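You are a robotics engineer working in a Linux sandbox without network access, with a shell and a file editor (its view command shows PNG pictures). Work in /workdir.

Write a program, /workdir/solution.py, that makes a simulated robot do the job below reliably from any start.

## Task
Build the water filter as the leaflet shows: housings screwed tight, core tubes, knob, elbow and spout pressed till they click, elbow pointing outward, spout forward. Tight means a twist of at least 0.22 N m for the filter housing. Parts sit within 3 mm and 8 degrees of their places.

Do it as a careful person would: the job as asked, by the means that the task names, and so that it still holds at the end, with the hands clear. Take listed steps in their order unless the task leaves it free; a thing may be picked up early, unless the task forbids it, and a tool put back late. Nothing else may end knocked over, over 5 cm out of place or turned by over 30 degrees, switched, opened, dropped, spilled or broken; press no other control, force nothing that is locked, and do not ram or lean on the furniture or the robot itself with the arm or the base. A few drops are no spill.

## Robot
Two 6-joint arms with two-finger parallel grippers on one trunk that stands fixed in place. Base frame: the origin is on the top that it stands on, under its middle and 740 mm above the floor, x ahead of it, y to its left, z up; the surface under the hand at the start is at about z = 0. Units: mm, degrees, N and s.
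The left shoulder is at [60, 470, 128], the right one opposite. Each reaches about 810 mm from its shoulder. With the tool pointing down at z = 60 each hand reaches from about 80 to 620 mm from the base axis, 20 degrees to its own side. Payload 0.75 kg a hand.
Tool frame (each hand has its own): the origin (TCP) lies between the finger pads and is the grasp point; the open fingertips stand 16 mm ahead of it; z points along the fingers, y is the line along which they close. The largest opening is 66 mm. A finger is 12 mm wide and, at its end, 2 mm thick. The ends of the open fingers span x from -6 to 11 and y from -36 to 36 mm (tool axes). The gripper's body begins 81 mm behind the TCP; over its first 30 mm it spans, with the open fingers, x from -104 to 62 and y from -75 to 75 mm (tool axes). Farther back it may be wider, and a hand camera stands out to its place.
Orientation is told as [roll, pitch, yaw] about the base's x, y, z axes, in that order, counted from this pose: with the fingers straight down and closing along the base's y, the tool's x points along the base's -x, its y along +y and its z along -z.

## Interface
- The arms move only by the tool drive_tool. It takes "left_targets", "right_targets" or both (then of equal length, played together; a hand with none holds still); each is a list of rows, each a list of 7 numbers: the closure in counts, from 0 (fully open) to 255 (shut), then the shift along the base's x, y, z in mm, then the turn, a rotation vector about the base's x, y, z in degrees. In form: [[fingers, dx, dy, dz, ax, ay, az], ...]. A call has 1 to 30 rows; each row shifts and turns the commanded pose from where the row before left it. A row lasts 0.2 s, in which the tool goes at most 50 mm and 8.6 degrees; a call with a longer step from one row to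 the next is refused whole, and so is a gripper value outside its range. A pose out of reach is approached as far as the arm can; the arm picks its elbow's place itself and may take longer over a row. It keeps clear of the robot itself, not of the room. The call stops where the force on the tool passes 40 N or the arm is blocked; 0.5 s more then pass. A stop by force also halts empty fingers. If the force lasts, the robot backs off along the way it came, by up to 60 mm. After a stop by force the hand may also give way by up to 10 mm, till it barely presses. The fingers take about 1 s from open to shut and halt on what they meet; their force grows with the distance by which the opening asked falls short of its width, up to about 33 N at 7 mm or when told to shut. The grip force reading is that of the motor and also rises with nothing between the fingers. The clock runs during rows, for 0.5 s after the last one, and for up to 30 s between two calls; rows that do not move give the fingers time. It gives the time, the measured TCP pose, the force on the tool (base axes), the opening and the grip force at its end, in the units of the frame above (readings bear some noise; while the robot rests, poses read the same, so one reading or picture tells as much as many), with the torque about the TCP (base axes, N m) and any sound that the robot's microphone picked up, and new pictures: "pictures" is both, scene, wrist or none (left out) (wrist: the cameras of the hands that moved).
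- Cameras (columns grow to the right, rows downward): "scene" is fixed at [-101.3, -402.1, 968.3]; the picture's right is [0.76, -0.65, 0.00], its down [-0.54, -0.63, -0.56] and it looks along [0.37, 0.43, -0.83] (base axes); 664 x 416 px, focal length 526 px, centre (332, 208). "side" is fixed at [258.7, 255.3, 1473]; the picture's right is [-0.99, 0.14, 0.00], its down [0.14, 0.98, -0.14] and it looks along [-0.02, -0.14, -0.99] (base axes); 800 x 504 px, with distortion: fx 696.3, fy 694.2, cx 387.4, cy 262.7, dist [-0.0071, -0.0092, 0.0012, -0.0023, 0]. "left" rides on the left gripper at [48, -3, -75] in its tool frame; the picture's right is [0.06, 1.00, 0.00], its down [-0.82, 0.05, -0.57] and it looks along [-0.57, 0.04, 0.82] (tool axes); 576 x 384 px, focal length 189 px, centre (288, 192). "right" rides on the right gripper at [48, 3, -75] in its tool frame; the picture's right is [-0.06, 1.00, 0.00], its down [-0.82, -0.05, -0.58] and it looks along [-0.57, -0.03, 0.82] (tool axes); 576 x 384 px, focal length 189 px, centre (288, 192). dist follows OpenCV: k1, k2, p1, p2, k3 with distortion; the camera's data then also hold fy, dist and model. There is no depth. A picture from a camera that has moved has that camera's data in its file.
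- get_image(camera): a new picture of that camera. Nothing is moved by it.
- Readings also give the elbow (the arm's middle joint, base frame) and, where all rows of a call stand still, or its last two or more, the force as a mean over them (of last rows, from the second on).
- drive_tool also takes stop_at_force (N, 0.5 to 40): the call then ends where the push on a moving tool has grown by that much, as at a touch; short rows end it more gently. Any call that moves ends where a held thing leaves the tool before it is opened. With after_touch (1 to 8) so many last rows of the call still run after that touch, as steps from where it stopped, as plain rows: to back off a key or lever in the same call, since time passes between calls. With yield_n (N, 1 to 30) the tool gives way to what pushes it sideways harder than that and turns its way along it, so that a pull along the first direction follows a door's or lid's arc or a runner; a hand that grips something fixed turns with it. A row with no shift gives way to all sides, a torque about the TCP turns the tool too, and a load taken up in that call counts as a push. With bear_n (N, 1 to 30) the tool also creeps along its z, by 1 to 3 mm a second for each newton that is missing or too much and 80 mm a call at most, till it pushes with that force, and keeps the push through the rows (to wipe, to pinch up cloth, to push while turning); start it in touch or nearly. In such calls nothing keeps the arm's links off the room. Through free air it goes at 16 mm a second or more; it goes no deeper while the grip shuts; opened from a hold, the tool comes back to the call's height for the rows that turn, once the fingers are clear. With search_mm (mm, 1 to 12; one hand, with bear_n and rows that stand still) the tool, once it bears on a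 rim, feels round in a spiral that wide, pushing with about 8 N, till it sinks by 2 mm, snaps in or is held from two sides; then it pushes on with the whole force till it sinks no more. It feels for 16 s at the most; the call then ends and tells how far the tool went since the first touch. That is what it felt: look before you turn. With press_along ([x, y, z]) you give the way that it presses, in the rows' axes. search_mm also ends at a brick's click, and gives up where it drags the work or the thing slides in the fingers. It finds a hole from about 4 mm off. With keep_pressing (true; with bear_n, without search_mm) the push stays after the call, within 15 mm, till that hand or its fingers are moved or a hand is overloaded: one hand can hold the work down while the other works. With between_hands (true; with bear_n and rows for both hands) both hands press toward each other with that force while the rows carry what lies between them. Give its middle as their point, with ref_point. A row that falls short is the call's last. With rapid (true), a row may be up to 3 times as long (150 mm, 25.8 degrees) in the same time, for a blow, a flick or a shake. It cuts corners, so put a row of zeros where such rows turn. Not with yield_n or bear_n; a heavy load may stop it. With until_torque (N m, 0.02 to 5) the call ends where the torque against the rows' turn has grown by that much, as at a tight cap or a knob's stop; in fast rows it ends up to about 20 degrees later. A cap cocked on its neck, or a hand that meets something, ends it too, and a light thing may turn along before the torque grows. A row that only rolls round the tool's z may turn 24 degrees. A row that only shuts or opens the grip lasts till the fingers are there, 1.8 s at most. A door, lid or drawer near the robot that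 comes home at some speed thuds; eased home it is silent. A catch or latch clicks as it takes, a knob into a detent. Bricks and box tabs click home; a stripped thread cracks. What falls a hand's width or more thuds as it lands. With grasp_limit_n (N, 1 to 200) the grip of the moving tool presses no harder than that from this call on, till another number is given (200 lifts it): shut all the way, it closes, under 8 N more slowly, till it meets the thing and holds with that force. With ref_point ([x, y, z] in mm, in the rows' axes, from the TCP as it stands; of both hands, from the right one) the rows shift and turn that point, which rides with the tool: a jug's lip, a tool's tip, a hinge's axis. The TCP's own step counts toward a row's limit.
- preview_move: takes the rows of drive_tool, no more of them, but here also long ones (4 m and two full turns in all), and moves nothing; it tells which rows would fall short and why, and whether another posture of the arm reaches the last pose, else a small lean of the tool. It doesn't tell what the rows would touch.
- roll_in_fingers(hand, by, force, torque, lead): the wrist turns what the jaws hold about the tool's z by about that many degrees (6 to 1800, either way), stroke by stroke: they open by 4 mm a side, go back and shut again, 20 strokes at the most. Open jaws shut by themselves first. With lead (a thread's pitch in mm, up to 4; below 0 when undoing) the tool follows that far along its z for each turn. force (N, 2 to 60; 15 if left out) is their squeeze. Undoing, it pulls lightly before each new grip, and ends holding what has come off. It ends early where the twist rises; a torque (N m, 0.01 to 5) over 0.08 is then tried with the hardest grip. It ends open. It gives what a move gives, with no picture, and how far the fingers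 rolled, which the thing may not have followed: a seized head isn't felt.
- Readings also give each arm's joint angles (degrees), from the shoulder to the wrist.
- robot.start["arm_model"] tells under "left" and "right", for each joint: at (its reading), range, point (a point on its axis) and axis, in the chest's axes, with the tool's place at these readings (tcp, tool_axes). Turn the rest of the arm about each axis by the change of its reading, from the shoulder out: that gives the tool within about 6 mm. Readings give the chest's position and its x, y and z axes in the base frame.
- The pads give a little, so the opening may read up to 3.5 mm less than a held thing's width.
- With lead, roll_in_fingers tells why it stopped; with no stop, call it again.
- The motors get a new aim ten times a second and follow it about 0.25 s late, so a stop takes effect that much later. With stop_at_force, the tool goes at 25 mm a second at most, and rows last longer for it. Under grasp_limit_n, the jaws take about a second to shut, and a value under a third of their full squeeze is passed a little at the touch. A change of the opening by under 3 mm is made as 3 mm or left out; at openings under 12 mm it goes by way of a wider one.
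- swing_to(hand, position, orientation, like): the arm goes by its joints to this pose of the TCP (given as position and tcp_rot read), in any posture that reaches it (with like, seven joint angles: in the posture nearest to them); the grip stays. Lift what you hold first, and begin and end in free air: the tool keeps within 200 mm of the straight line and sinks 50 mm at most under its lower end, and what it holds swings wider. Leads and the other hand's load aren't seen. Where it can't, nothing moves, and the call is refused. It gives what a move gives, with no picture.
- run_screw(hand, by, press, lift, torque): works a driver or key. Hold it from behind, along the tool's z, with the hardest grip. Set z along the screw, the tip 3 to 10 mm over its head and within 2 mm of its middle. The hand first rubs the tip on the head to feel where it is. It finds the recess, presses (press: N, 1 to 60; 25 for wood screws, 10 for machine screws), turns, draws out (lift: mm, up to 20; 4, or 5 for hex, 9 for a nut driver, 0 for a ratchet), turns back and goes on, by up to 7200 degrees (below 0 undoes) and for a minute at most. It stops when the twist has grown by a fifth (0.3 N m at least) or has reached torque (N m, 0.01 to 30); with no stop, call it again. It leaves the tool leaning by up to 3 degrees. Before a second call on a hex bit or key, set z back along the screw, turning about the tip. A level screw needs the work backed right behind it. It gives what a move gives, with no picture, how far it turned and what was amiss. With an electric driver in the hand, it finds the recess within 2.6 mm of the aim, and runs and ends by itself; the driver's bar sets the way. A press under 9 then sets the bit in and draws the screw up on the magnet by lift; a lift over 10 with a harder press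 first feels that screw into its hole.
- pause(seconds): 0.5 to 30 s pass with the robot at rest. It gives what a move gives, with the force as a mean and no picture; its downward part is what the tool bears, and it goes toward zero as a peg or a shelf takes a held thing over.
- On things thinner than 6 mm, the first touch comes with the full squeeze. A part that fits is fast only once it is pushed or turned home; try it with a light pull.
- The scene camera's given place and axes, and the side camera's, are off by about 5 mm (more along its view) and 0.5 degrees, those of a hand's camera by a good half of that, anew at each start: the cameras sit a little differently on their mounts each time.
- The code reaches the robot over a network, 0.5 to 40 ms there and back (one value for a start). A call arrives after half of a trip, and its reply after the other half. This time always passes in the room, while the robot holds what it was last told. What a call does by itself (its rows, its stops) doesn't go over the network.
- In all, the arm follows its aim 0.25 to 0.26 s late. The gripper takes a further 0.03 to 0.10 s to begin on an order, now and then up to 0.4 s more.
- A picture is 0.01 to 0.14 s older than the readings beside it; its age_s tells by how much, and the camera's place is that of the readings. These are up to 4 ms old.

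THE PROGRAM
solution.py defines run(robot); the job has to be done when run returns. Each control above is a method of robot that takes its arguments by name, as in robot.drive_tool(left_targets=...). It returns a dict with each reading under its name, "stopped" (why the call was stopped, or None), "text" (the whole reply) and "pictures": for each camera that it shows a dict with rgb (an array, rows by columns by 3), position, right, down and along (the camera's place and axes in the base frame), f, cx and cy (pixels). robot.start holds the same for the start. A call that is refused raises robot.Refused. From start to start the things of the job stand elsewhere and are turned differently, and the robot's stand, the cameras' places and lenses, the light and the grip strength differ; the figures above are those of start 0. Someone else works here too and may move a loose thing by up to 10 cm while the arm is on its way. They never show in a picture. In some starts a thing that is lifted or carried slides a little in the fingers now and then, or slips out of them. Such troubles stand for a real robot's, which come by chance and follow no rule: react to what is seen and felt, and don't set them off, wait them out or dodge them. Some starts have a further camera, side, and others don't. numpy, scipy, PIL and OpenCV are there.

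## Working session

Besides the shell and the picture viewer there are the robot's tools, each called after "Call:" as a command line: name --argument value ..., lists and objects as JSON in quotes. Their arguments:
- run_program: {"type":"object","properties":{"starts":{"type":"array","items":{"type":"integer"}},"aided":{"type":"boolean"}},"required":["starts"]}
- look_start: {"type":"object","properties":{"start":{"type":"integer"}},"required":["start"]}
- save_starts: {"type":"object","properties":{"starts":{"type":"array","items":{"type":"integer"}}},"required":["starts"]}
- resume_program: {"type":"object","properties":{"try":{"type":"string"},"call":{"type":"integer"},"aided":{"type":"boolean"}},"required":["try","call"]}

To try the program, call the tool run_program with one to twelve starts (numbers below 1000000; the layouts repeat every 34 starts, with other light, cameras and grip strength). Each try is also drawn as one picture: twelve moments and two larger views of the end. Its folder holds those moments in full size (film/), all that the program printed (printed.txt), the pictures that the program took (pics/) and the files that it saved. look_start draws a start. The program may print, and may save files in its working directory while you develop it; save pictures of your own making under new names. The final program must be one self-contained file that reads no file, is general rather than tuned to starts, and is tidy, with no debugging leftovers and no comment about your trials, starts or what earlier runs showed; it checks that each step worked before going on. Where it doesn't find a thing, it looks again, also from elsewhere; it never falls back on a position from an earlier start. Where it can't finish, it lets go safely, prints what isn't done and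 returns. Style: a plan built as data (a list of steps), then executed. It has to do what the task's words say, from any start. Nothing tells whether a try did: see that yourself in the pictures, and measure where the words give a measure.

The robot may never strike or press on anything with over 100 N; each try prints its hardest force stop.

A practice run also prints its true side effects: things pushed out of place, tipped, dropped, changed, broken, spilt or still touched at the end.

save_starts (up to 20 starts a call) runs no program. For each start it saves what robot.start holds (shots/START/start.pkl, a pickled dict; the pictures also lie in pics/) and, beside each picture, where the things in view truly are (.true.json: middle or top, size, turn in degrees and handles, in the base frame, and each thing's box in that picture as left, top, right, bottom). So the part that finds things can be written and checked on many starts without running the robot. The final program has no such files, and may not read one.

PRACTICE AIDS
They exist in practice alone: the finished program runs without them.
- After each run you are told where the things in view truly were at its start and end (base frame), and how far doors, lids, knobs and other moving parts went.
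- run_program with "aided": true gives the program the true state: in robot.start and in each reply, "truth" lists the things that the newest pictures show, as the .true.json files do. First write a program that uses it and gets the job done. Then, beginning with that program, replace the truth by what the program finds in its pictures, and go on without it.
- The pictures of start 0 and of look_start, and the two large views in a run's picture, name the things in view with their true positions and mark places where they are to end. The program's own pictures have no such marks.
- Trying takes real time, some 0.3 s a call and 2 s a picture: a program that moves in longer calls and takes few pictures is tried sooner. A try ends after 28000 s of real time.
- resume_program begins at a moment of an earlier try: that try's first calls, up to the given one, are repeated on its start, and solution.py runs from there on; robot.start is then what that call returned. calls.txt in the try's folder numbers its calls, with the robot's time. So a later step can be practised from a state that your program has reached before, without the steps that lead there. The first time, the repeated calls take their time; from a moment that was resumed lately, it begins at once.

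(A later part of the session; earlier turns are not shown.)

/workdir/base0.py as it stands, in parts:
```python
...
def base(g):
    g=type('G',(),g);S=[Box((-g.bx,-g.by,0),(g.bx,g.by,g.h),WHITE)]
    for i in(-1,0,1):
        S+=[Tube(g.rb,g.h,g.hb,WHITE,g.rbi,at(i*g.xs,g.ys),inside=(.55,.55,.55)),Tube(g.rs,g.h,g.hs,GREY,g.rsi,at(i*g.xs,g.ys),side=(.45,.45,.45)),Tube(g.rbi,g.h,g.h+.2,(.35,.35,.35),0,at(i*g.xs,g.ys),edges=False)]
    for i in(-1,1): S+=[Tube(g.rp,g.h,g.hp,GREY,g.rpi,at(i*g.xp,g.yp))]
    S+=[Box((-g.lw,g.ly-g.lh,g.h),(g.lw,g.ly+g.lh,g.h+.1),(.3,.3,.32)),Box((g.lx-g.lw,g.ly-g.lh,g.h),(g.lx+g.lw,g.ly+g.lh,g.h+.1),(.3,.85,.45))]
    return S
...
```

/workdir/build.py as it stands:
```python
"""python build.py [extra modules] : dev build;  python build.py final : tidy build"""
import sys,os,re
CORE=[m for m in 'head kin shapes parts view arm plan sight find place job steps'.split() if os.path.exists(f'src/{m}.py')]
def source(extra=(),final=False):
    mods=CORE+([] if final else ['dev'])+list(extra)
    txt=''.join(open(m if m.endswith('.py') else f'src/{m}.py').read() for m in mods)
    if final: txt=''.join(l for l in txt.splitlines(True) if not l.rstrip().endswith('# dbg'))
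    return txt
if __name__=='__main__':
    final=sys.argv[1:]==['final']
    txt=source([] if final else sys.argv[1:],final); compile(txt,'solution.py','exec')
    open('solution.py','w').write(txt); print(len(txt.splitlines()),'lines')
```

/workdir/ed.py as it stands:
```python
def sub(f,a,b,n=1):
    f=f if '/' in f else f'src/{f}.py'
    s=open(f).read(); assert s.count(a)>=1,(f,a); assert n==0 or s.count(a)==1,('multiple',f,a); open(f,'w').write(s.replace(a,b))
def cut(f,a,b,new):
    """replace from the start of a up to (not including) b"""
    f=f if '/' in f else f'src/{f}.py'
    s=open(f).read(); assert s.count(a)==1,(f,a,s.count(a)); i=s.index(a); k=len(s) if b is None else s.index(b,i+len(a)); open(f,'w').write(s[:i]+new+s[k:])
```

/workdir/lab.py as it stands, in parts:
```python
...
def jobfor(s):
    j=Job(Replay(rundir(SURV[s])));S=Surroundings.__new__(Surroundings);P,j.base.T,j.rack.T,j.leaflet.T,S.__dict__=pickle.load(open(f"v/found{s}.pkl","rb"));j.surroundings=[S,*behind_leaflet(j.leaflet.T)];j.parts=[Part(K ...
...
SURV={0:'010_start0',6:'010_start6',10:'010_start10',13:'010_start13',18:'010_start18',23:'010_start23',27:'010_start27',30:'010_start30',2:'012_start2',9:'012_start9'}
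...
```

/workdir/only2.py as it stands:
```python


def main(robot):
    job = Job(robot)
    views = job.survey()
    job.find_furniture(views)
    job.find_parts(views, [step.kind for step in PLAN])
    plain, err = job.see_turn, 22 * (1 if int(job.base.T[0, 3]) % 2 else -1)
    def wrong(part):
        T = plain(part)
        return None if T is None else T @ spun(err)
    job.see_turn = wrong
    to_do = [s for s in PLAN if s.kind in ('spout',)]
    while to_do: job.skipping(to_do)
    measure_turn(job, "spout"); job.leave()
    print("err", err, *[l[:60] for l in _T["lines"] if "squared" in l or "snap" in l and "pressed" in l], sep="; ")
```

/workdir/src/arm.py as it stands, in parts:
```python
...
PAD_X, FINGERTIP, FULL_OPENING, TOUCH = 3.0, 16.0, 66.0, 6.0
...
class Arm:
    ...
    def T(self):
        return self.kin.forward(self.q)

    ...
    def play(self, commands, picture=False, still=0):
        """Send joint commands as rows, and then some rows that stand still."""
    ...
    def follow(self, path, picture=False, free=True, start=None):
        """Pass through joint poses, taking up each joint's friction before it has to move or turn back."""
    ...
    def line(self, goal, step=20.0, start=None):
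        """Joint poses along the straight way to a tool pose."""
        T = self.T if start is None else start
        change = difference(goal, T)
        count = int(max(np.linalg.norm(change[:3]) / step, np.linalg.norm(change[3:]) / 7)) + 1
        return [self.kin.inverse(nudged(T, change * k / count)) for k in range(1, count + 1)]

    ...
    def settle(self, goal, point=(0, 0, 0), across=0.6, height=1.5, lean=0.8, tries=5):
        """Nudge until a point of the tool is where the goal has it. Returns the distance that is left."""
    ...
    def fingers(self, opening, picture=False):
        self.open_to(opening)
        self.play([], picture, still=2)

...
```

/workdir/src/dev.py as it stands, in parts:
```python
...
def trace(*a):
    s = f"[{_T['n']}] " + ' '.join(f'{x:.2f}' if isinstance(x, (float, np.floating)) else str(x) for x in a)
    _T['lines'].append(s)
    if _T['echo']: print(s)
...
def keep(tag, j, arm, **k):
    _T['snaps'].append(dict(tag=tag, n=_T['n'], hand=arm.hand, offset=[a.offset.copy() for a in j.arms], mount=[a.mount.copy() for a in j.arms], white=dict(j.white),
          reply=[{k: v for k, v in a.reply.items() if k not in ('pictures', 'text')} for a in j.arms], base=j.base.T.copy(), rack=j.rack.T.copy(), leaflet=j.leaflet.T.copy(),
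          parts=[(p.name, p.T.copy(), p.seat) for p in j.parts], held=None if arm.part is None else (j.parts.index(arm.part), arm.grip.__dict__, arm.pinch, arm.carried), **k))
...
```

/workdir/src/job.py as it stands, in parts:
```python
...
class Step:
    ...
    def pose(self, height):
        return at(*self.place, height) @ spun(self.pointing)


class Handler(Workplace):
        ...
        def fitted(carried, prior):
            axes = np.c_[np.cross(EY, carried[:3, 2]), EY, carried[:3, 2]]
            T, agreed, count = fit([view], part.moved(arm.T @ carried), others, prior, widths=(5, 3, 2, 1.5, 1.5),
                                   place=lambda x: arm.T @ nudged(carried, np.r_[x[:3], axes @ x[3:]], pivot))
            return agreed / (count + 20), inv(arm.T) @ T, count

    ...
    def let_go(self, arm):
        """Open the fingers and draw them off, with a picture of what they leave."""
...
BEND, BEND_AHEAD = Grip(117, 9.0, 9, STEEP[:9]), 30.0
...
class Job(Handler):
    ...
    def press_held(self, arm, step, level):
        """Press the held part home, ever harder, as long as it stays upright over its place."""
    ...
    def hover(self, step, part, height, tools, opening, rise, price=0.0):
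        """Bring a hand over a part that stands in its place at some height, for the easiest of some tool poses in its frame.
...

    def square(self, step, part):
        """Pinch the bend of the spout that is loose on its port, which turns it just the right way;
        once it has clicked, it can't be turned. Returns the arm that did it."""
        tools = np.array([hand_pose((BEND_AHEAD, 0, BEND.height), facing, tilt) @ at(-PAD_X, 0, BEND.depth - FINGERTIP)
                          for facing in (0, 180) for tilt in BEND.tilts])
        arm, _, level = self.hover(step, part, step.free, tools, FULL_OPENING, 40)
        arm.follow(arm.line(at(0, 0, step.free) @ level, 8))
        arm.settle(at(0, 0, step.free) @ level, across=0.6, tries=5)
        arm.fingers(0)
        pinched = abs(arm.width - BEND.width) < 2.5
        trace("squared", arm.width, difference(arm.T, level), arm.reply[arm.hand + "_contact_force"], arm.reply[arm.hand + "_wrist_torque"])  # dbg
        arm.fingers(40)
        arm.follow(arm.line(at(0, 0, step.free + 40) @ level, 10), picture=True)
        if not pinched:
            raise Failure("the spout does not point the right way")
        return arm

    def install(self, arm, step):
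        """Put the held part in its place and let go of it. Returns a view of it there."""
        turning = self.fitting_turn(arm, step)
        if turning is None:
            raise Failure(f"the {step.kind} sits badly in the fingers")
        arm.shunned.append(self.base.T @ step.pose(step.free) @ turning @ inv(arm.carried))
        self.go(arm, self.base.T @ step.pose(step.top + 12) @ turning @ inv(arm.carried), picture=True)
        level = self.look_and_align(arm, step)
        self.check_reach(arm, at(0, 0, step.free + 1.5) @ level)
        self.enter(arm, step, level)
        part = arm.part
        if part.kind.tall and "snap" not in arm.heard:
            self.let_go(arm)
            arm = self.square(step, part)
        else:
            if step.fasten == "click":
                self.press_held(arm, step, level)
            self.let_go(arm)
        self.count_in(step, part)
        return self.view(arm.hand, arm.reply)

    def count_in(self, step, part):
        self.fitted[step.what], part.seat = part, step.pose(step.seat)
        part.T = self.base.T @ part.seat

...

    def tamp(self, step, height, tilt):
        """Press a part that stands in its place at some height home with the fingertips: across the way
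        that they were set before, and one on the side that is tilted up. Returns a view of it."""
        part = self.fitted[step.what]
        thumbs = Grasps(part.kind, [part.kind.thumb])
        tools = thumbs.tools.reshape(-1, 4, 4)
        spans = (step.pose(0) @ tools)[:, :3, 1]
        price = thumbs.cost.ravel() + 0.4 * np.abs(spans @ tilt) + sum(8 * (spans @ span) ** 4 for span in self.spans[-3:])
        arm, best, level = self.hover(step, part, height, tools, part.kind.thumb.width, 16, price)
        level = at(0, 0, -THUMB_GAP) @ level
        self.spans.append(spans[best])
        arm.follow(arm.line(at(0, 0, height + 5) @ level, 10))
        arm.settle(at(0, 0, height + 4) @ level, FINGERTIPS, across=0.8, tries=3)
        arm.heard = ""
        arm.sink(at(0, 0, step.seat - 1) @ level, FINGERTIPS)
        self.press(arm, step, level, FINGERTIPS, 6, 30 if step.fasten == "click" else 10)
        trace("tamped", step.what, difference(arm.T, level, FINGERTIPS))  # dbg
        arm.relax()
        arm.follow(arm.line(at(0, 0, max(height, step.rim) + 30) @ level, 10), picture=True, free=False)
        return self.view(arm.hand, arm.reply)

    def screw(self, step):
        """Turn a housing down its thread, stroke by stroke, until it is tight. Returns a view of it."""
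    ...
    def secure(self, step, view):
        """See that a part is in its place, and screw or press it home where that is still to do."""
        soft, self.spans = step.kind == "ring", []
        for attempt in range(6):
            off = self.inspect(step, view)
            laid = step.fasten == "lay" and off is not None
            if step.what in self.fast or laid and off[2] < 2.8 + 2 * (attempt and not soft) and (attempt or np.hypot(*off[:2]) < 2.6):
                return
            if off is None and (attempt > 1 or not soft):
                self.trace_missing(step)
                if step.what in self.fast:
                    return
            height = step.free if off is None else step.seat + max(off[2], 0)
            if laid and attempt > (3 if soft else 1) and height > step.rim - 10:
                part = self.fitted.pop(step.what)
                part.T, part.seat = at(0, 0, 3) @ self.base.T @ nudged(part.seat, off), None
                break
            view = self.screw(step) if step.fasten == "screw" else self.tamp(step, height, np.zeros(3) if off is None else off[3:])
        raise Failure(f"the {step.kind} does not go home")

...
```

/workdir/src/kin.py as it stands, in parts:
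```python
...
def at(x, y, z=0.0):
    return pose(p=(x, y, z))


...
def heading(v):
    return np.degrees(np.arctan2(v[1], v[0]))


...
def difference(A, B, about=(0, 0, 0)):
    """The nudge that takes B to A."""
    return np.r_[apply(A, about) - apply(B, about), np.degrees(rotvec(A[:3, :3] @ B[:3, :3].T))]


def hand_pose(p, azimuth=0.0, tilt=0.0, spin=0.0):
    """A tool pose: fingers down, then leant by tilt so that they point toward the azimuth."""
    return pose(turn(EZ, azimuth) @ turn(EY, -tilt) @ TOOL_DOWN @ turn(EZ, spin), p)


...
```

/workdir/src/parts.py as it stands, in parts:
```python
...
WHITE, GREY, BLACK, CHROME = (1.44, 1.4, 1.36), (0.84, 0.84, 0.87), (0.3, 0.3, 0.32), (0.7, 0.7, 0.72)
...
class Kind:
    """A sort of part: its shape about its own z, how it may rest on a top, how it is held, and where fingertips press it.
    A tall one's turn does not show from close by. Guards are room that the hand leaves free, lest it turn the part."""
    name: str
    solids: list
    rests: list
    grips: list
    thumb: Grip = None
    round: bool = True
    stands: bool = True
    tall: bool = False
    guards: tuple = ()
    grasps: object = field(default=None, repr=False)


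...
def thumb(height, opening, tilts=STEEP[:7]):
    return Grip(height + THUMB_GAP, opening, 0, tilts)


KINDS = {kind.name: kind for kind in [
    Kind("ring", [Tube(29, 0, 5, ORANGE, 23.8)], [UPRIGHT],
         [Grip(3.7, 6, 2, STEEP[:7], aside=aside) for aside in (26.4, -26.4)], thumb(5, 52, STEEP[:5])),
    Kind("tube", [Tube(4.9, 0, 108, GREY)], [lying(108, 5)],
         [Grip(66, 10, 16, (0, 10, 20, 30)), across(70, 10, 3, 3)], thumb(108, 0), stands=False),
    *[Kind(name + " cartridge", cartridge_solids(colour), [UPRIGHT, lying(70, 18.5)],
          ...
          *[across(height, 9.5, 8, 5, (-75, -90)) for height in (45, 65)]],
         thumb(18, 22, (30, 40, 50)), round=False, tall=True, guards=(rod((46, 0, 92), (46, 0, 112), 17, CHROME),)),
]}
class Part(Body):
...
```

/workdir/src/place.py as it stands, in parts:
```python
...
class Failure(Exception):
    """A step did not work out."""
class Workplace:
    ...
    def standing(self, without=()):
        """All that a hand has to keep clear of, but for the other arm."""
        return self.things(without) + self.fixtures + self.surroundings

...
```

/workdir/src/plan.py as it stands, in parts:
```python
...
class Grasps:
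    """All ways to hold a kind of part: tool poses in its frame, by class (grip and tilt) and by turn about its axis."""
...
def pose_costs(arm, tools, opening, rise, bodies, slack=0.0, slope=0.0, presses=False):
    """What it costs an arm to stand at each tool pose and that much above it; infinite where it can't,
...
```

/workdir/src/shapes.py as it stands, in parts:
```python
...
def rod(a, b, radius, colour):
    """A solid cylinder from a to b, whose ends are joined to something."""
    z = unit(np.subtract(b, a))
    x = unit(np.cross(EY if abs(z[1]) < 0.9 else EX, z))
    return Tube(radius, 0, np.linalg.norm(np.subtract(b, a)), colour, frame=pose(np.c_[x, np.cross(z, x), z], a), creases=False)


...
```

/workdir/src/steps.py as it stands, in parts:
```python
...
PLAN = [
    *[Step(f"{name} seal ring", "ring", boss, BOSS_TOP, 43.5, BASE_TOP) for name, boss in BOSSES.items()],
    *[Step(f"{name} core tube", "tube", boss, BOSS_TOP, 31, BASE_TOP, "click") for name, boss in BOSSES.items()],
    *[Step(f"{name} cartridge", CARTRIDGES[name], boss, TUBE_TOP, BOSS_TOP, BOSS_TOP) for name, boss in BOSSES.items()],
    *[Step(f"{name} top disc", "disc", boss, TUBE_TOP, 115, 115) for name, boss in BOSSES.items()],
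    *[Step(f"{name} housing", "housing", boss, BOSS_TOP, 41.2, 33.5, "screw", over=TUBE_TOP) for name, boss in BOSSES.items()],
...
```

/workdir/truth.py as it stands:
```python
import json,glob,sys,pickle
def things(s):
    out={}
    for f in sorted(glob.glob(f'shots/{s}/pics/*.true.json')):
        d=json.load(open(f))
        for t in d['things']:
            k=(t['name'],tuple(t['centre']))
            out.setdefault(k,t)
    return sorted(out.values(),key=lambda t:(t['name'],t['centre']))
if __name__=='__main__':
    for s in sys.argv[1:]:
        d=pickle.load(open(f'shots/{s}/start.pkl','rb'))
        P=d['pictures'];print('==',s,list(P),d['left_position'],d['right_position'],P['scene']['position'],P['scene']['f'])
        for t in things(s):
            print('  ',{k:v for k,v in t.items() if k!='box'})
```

```bash
cd /workdir && cat > e2.py <<'E'
from ed import *
cut('job','        part = arm.part\n        if part.kind.tall and "snap" not in arm.heard:','        return self.view(arm.hand, arm.reply)','''        if step.fasten == "click" and ("snap" in arm.heard or not arm.part.kind.tall):
            self.press_held(arm, step, level)
        self.count_in(step, arm.part)
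        self.let_go(arm)
''')
cut('job','    def square(self, step, part):','    def install(self, arm, step):','')
sub('job','    def tamp(self, step, height, tilt):','''    def square(self, step, height):
        """Pinch the bend of the spout that is loose on its port, which turns it just the right way;
        once it has clicked, it can't be turned."""
        tools = np.array([hand_pose((BEND_AHEAD, 0, BEND.height), facing, tilt) @ at(-PAD_X, 0, BEND.depth - FINGERTIP)
                          for facing in (0, 180) for tilt in BEND.tilts])
        arm, _, level = self.hover(step, self.fitted[step.what], height, tools, FULL_OPENING, 40)
        arm.follow(arm.line(at(0, 0, height) @ level, 8))
        arm.settle(at(0, 0, height) @ level)
        arm.fingers(0)
        pinched = abs(arm.width - BEND.width) < 2.5
        trace("squared", arm.width, difference(arm.T, level), arm.reply[arm.hand + "_contact_force"], arm.reply[arm.hand + "_wrist_torque"])  # dbg
        arm.fingers(FULL_OPENING / 2)
        arm.follow(arm.line(at(0, 0, height + 40) @ level, 10))
        keep("squared", self, arm, part=self.parts.index(self.fitted[step.what]), step=step.what, pic=arm.play([], True, 1))  # dbg
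        if not pinched:
            self.fitted.pop(step.what).seat = None
            raise Failure("the spout does not point the right way")

    def tamp(self, step, height, tilt):''')
sub('job','''            view = self.screw(step) if step.fasten''','''            if KINDS[step.kind].tall:
                self.square(step, height)
            view = self.screw(step) if step.fasten''')
E
python e2.py; cat t30.py; cat > t73.py <<'E'
exec(open('lab.py').read())
kind=KINDS['spout']
for name,g in (('now',kind.guards),('wide',tuple(rod((44,y,92),(44,y,112),17,CHROME) for y in(-12,12))),('wider',tuple(rod((42,y,92),(42,y,112),17,CHROME) for y in(-18,18)))):
    kind.guards=g
    G=Grasps(kind,kind.grips+[kind.thumb]);print(name)
    for row,(gr,t) in enumerate(G.classes):
        if not gr.lying and gr.height<80: print('  ',gr.height,t,np.flatnonzero(np.isfinite(G.cost[row])))
    print('  n85',sum(np.isfinite(G.cost[r]).sum() for r,(gr,t) in enumerate(G.classes) if gr.height==85))
E
python t73.py
```

```text
"""routes offline through a whole planned job"""
exec(open('lab.py').read())
def setq(arm,T):
    R=arm.kin.forward(arm.kin.inverse(T)-arm.offset);arm.reply=dict(arm.reply);arm.reply[arm.hand+'_position']=R[:3,3];arm.reply[arm.hand+'_tcp_rot']=Rotation.from_matrix(R[:3,:3]@TOOL_DOWN).as_euler('xyz',degrees=True)
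for s in map(int,sys.argv[1:]):
    j=jobfor(s);j.permitted=lambda a,t:shoulder_room(a,t)>-12;out=[];t0=time.time();rows=[]
    for a in j.arms: setq(a,j.parking(a))
    def go(arm,T):
        for o in j.arms:
            if o is not arm and o in j.busy(): rows.append(len(route(o,j.parking(o),j.obstacles(o))));setq(o,j.parking(o))
        n=len(_T['lines']);p=route(arm,T,j.obstacles(arm));rows.append(len(p));setq(arm,T)
        if _T['lines'][n:]: out.append('<'+_T['lines'][-1][10:]+f' r{len(p)}>')
    for st in PLAN:
        try:
            out.append(st.kind[:3]+':')
            for n in range(4):
                if not j.loose(st.kind): raise Failure()
                tr=j.choose(st);g,t=tr.part.kind.grasps.classes[tr.grasp[0]];out.append(f"{tr.arm.hand[0]}{tr.cost:.0f}/{t}")
                arm,p=tr.arm,tr.part;tool=p.kind.grasps.tools[tr.grasp];arm.open_to(approach_opening(g));arm.reply[arm.hand+'_width']=g.width
                go(arm,backed_off(p.T@tool,p,24));setq(arm,at(0,0,35)@p.T@tool);arm.part,arm.grip,arm.carried=p,g,inv(tool);arm.closure=255
                if tr.stopover is None:
                    turning=j.fitting_turn(arm,st);go(arm,j.base.T@st.pose(st.top+12)@turning@tool);p.T=j.base.T@st.pose(st.free)@turning
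                else:
                    turning=j.best_turn(arm,at(0,0,3)@tr.stopover,45);p.T=tr.stopover@turning;go(arm,at(0,0,20)@p.T@tool);out.append('>' if tr.stopover[2,2]>.9 else '~')
                arm.part=None;arm.open_to(release_opening(g));setq(arm,backed_off(p.T@tool,p,22))
                if tr.stopover is None: break
            tr.part.seat=st.pose(st.seat);tr.part.T=j.base.T@tr.part.seat;out.append(' ')
        except Failure:
            out.append('X ')
            for p in j.loose(st.kind)[:1]: p.seat=st.pose(st.seat);p.T=j.base.T@p.seat
    print(s,round(time.time()-t0),'rows',sum(rows),max(rows),''.join(out),flush=True)
now
   11 30 [ 0  1  2  3  4  5 19 20 21 22 23]
   11 40 [ 0  1  2  3  4  5  6  7 17 18 19 20 21 22 23]
   11 50 [ 0  1  2  3  4  5  6  7  8  9 15 16 17 18 19 20 21 22 23]
   33 30 [ 0  1  2  3  4  5 19 20 21 22 23]
   33 40 [ 0  1  2  3  4  5  6 18 19 20 21 22 23]
   33 50 [ 0  1  2  3  4  5  6 18 19 20 21 22 23]
   22.0 30 [ 0  1  2  3  4  5 19 20 21 22 23]
   22.0 40 [ 0  1  2  3  4  5  6 18 19 20 21 22 23]
   22.0 50 []
  n85 44
wide
   11 30 [ 0  1  2  3  4 20 21 22 23]
   11 40 [ 0  1  2  3  4  5  6 18 19 20 21 22 23]
   11 50 [ 0  1  2  3  4  5  6  7  8 16 17 18 19 20 21 22 23]
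   33 30 [ 0  1  2  3  4 20 21 22 23]
   33 40 [ 0  1  2  3  4  5 19 20 21 22 23]
   33 50 [ 0  1  2  3  4  5 19 20 21 22 23]
   22.0 30 [ 0  1  2  3  4 20 21 22 23]
   22.0 40 [ 0  1  2  3  4  5 19 20 21 22 23]
   22.0 50 []
  n85 41
wider
   11 30 [ 0  1  2  3  4 20 21 22 23]
   11 40 [ 0  1  2  3  4  5 19 20 21 22 23]
   11 50 [ 0  1  2  3  4  5  6  7 17 18 19 20 21 22 23]
   33 30 [ 0  1  2  3 21 22 23]
   33 40 [ 0  1  2  3  4 20 21 22 23]
   33 50 [ 0  1  2  3  4  5 19 20 21 22 23]
   22.0 30 [ 0  1  2  3 21 22 23]
   22.0 40 [ 0  1  2  3  4 20 21 22 23]
   22.0 50 []
  n85 41
```

```bash
cd /workdir && cat > t74.py <<'E'
exec(open('lab.py').read())
kind=KINDS['spout'];st=PLAN[-1];g0=kind.guards
for s in SURV:
    j=jobfor(s);used=[]
    for step in PLAN:
        c=[p for p in j.parts if p.name==step.kind and p not in used]
        p=c[0] if c else Part(KINDS[step.kind]);used.append(p);p.seat=step.pose(step.seat);p.T=j.base.T@p.seat
    j.parts=used;part=used[-1];part.T=j.base.T@st.pose(st.free);out=[]
    for name,g in (('now',g0),('wide',tuple(rod((44,y,92),(44,y,112),17,CHROME) for y in(-12,12)))):
        kind.guards=g
        for grips,op in (([kind.thumb],22),(kind.grips[:1],50)):
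            G=Grasps(kind,grips);tools=G.tools.reshape(-1,4,4)
            costs=np.array([G.cost.ravel()+pose_costs(a,part.T@tools,op,16,j.standing([part]),presses=True) for a in j.arms])
            out.append(f"{name}{op}: "+' '.join(f"{c.min():.1f}({np.isfinite(c).sum()},t{G.classes[c.argmin()//24][1]},k{c.argmin()%24})" for c in costs))
    tools=np.array([hand_pose((BEND_AHEAD,0,BEND.height),f,t)@at(-PAD_X,0,BEND.depth-FINGERTIP) for f in(0,180) for t in BEND.tilts])
    costs=np.array([pose_costs(a,part.T@tools,66,40,j.standing([part]),presses=True) for a in j.arms])
    print(s,j.base.T[:2,3].round(),round(heading(j.base.T[:3,0])),*out,'sq',costs.min(1).round(1),sep=' | ')
E
python t74.py
```

```text
0 | [305.  10.] | -89 | now22: inf(0,t30,k0) 1.2(10,t30,k19) | now50: inf(0,t30,k0) 1.3(17,t30,k19) | wide22: inf(0,t30,k0) 1.3(8,t30,k20) | wide50: inf(0,t30,k0) 1.3(15,t30,k20) | sq | [inf 0.1]
6 | [237. -53.] | 3 | now22: 2.3(5,t40,k23) inf(0,t30,k0) | now50: 3.2(7,t40,k22) 6.0(2,t50,k15) | wide22: 2.3(5,t40,k23) inf(0,t30,k0) | wide50: 3.2(7,t40,k22) 11.3(1,t50,k16) | sq | [1.8 0.4]
10 | [229. 106.] | -80 | now22: inf(0,t30,k0) 1.2(10,t30,k19) | now50: inf(0,t30,k0) 1.2(17,t30,k19) | wide22: inf(0,t30,k0) 1.2(8,t30,k20) | wide50: inf(0,t30,k0) 1.2(15,t30,k20) | sq | [5.8 0.1]
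13 | [225. -13.] | -79 | now22: inf(0,t30,k0) 1.3(10,t30,k19) | now50: inf(0,t30,k0) 1.3(17,t30,k19) | wide22: inf(0,t30,k0) 1.3(8,t30,k20) | wide50: inf(0,t30,k0) 1.3(15,t30,k21) | sq | [inf  0.]
18 | [315.  60.] | -90 | now22: inf(0,t30,k0) 1.2(10,t30,k19) | now50: inf(0,t30,k0) 1.2(17,t30,k19) | wide22: inf(0,t30,k0) 1.2(8,t30,k20) | wide50: inf(0,t30,k0) 1.3(15,t30,k20) | sq | [inf 0.1]
23 | [148.  13.] | 89 | now22: 1.0(9,t30,k19) inf(0,t30,k0) | now50: 1.2(16,t30,k20) inf(0,t30,k0) | wide22: 1.0(7,t30,k20) inf(0,t30,k0) | wide50: 1.2(13,t30,k20) inf(0,t30,k0) | sq | [0.1 inf]
27 | [358.  23.] | -91 | now22: inf(0,t30,k0) 1.2(10,t30,k19) | now50: inf(0,t30,k0) 1.2(18,t30,k19) | wide22: inf(0,t30,k0) 1.3(8,t30,k20) | wide50: inf(0,t30,k0) 1.3(16,t30,k20) | sq | [inf 0.1]
30 | [256.  26.] | 89 | now22: 1.0(9,t30,k21) inf(0,t30,k0) | now50: 1.1(16,t30,k19) inf(0,t30,k0) | wide22: 1.0(7,t30,k21) inf(0,t30,k0) | wide50: 1.2(13,t30,k21) inf(0,t30,k0) | sq | [0.1 inf]
2 | [309.   9.] | -90 | now22: inf(0,t30,k0) 1.2(10,t30,k19) | now50: inf(0,t30,k0) 1.3(17,t30,k19) | wide22: inf(0,t30,k0) 1.3(8,t30,k20) | wide50: inf(0,t30,k0) 1.3(15,t30,k20) | sq | [inf 0.1]
9 | [251.  46.] | -93 | now22: inf(0,t30,k0) 1.2(10,t30,k19) | now50: inf(0,t30,k0) 1.2(17,t30,k19) | wide22: inf(0,t30,k0) 1.3(8,t30,k20) | wide50: inf(0,t30,k0) 1.3(14,t30,k20) | sq | [inf 0.1]
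```

```bash
cd /workdir && python - <<'E'
from ed import *
sub('parts','''         thumb(18, 22, (30, 40, 50)), round=False, tall=True, guards=(rod((46, 0, 92), (46, 0, 112), 17, CHROME),)),''','''         thumb(18, 22, (30, 40)), round=False, tall=True, guards=[rod((44, y, 92), (44, y, 112), 17, CHROME) for y in (-12, 12)]),''')
sub('parts','guards: tuple = ()','guards: list = field(default_factory=list)')
E
python build.py only2.py && timeout 500 python t30.py 6 23 2 | sed 's/rin:.*kno/kno/'
```

```text
2529 lines
6 24 rows 899 34 kno:r0/10 elb:l0/10<217 19 215 0 r34> spo:l21/90~l17/60>l5/30 
23 20 rows 928 28 kno:r0/10 elb:l2/0>r0/10<195 19 214 0 r22> spo:l14/60>l2/30<221 19 216 0 r28> 
2 20 rows 988 33 kno:l1/20 elb:l1/10 spo:l15/60>r2/30<221 19 216 0 r22> 
```

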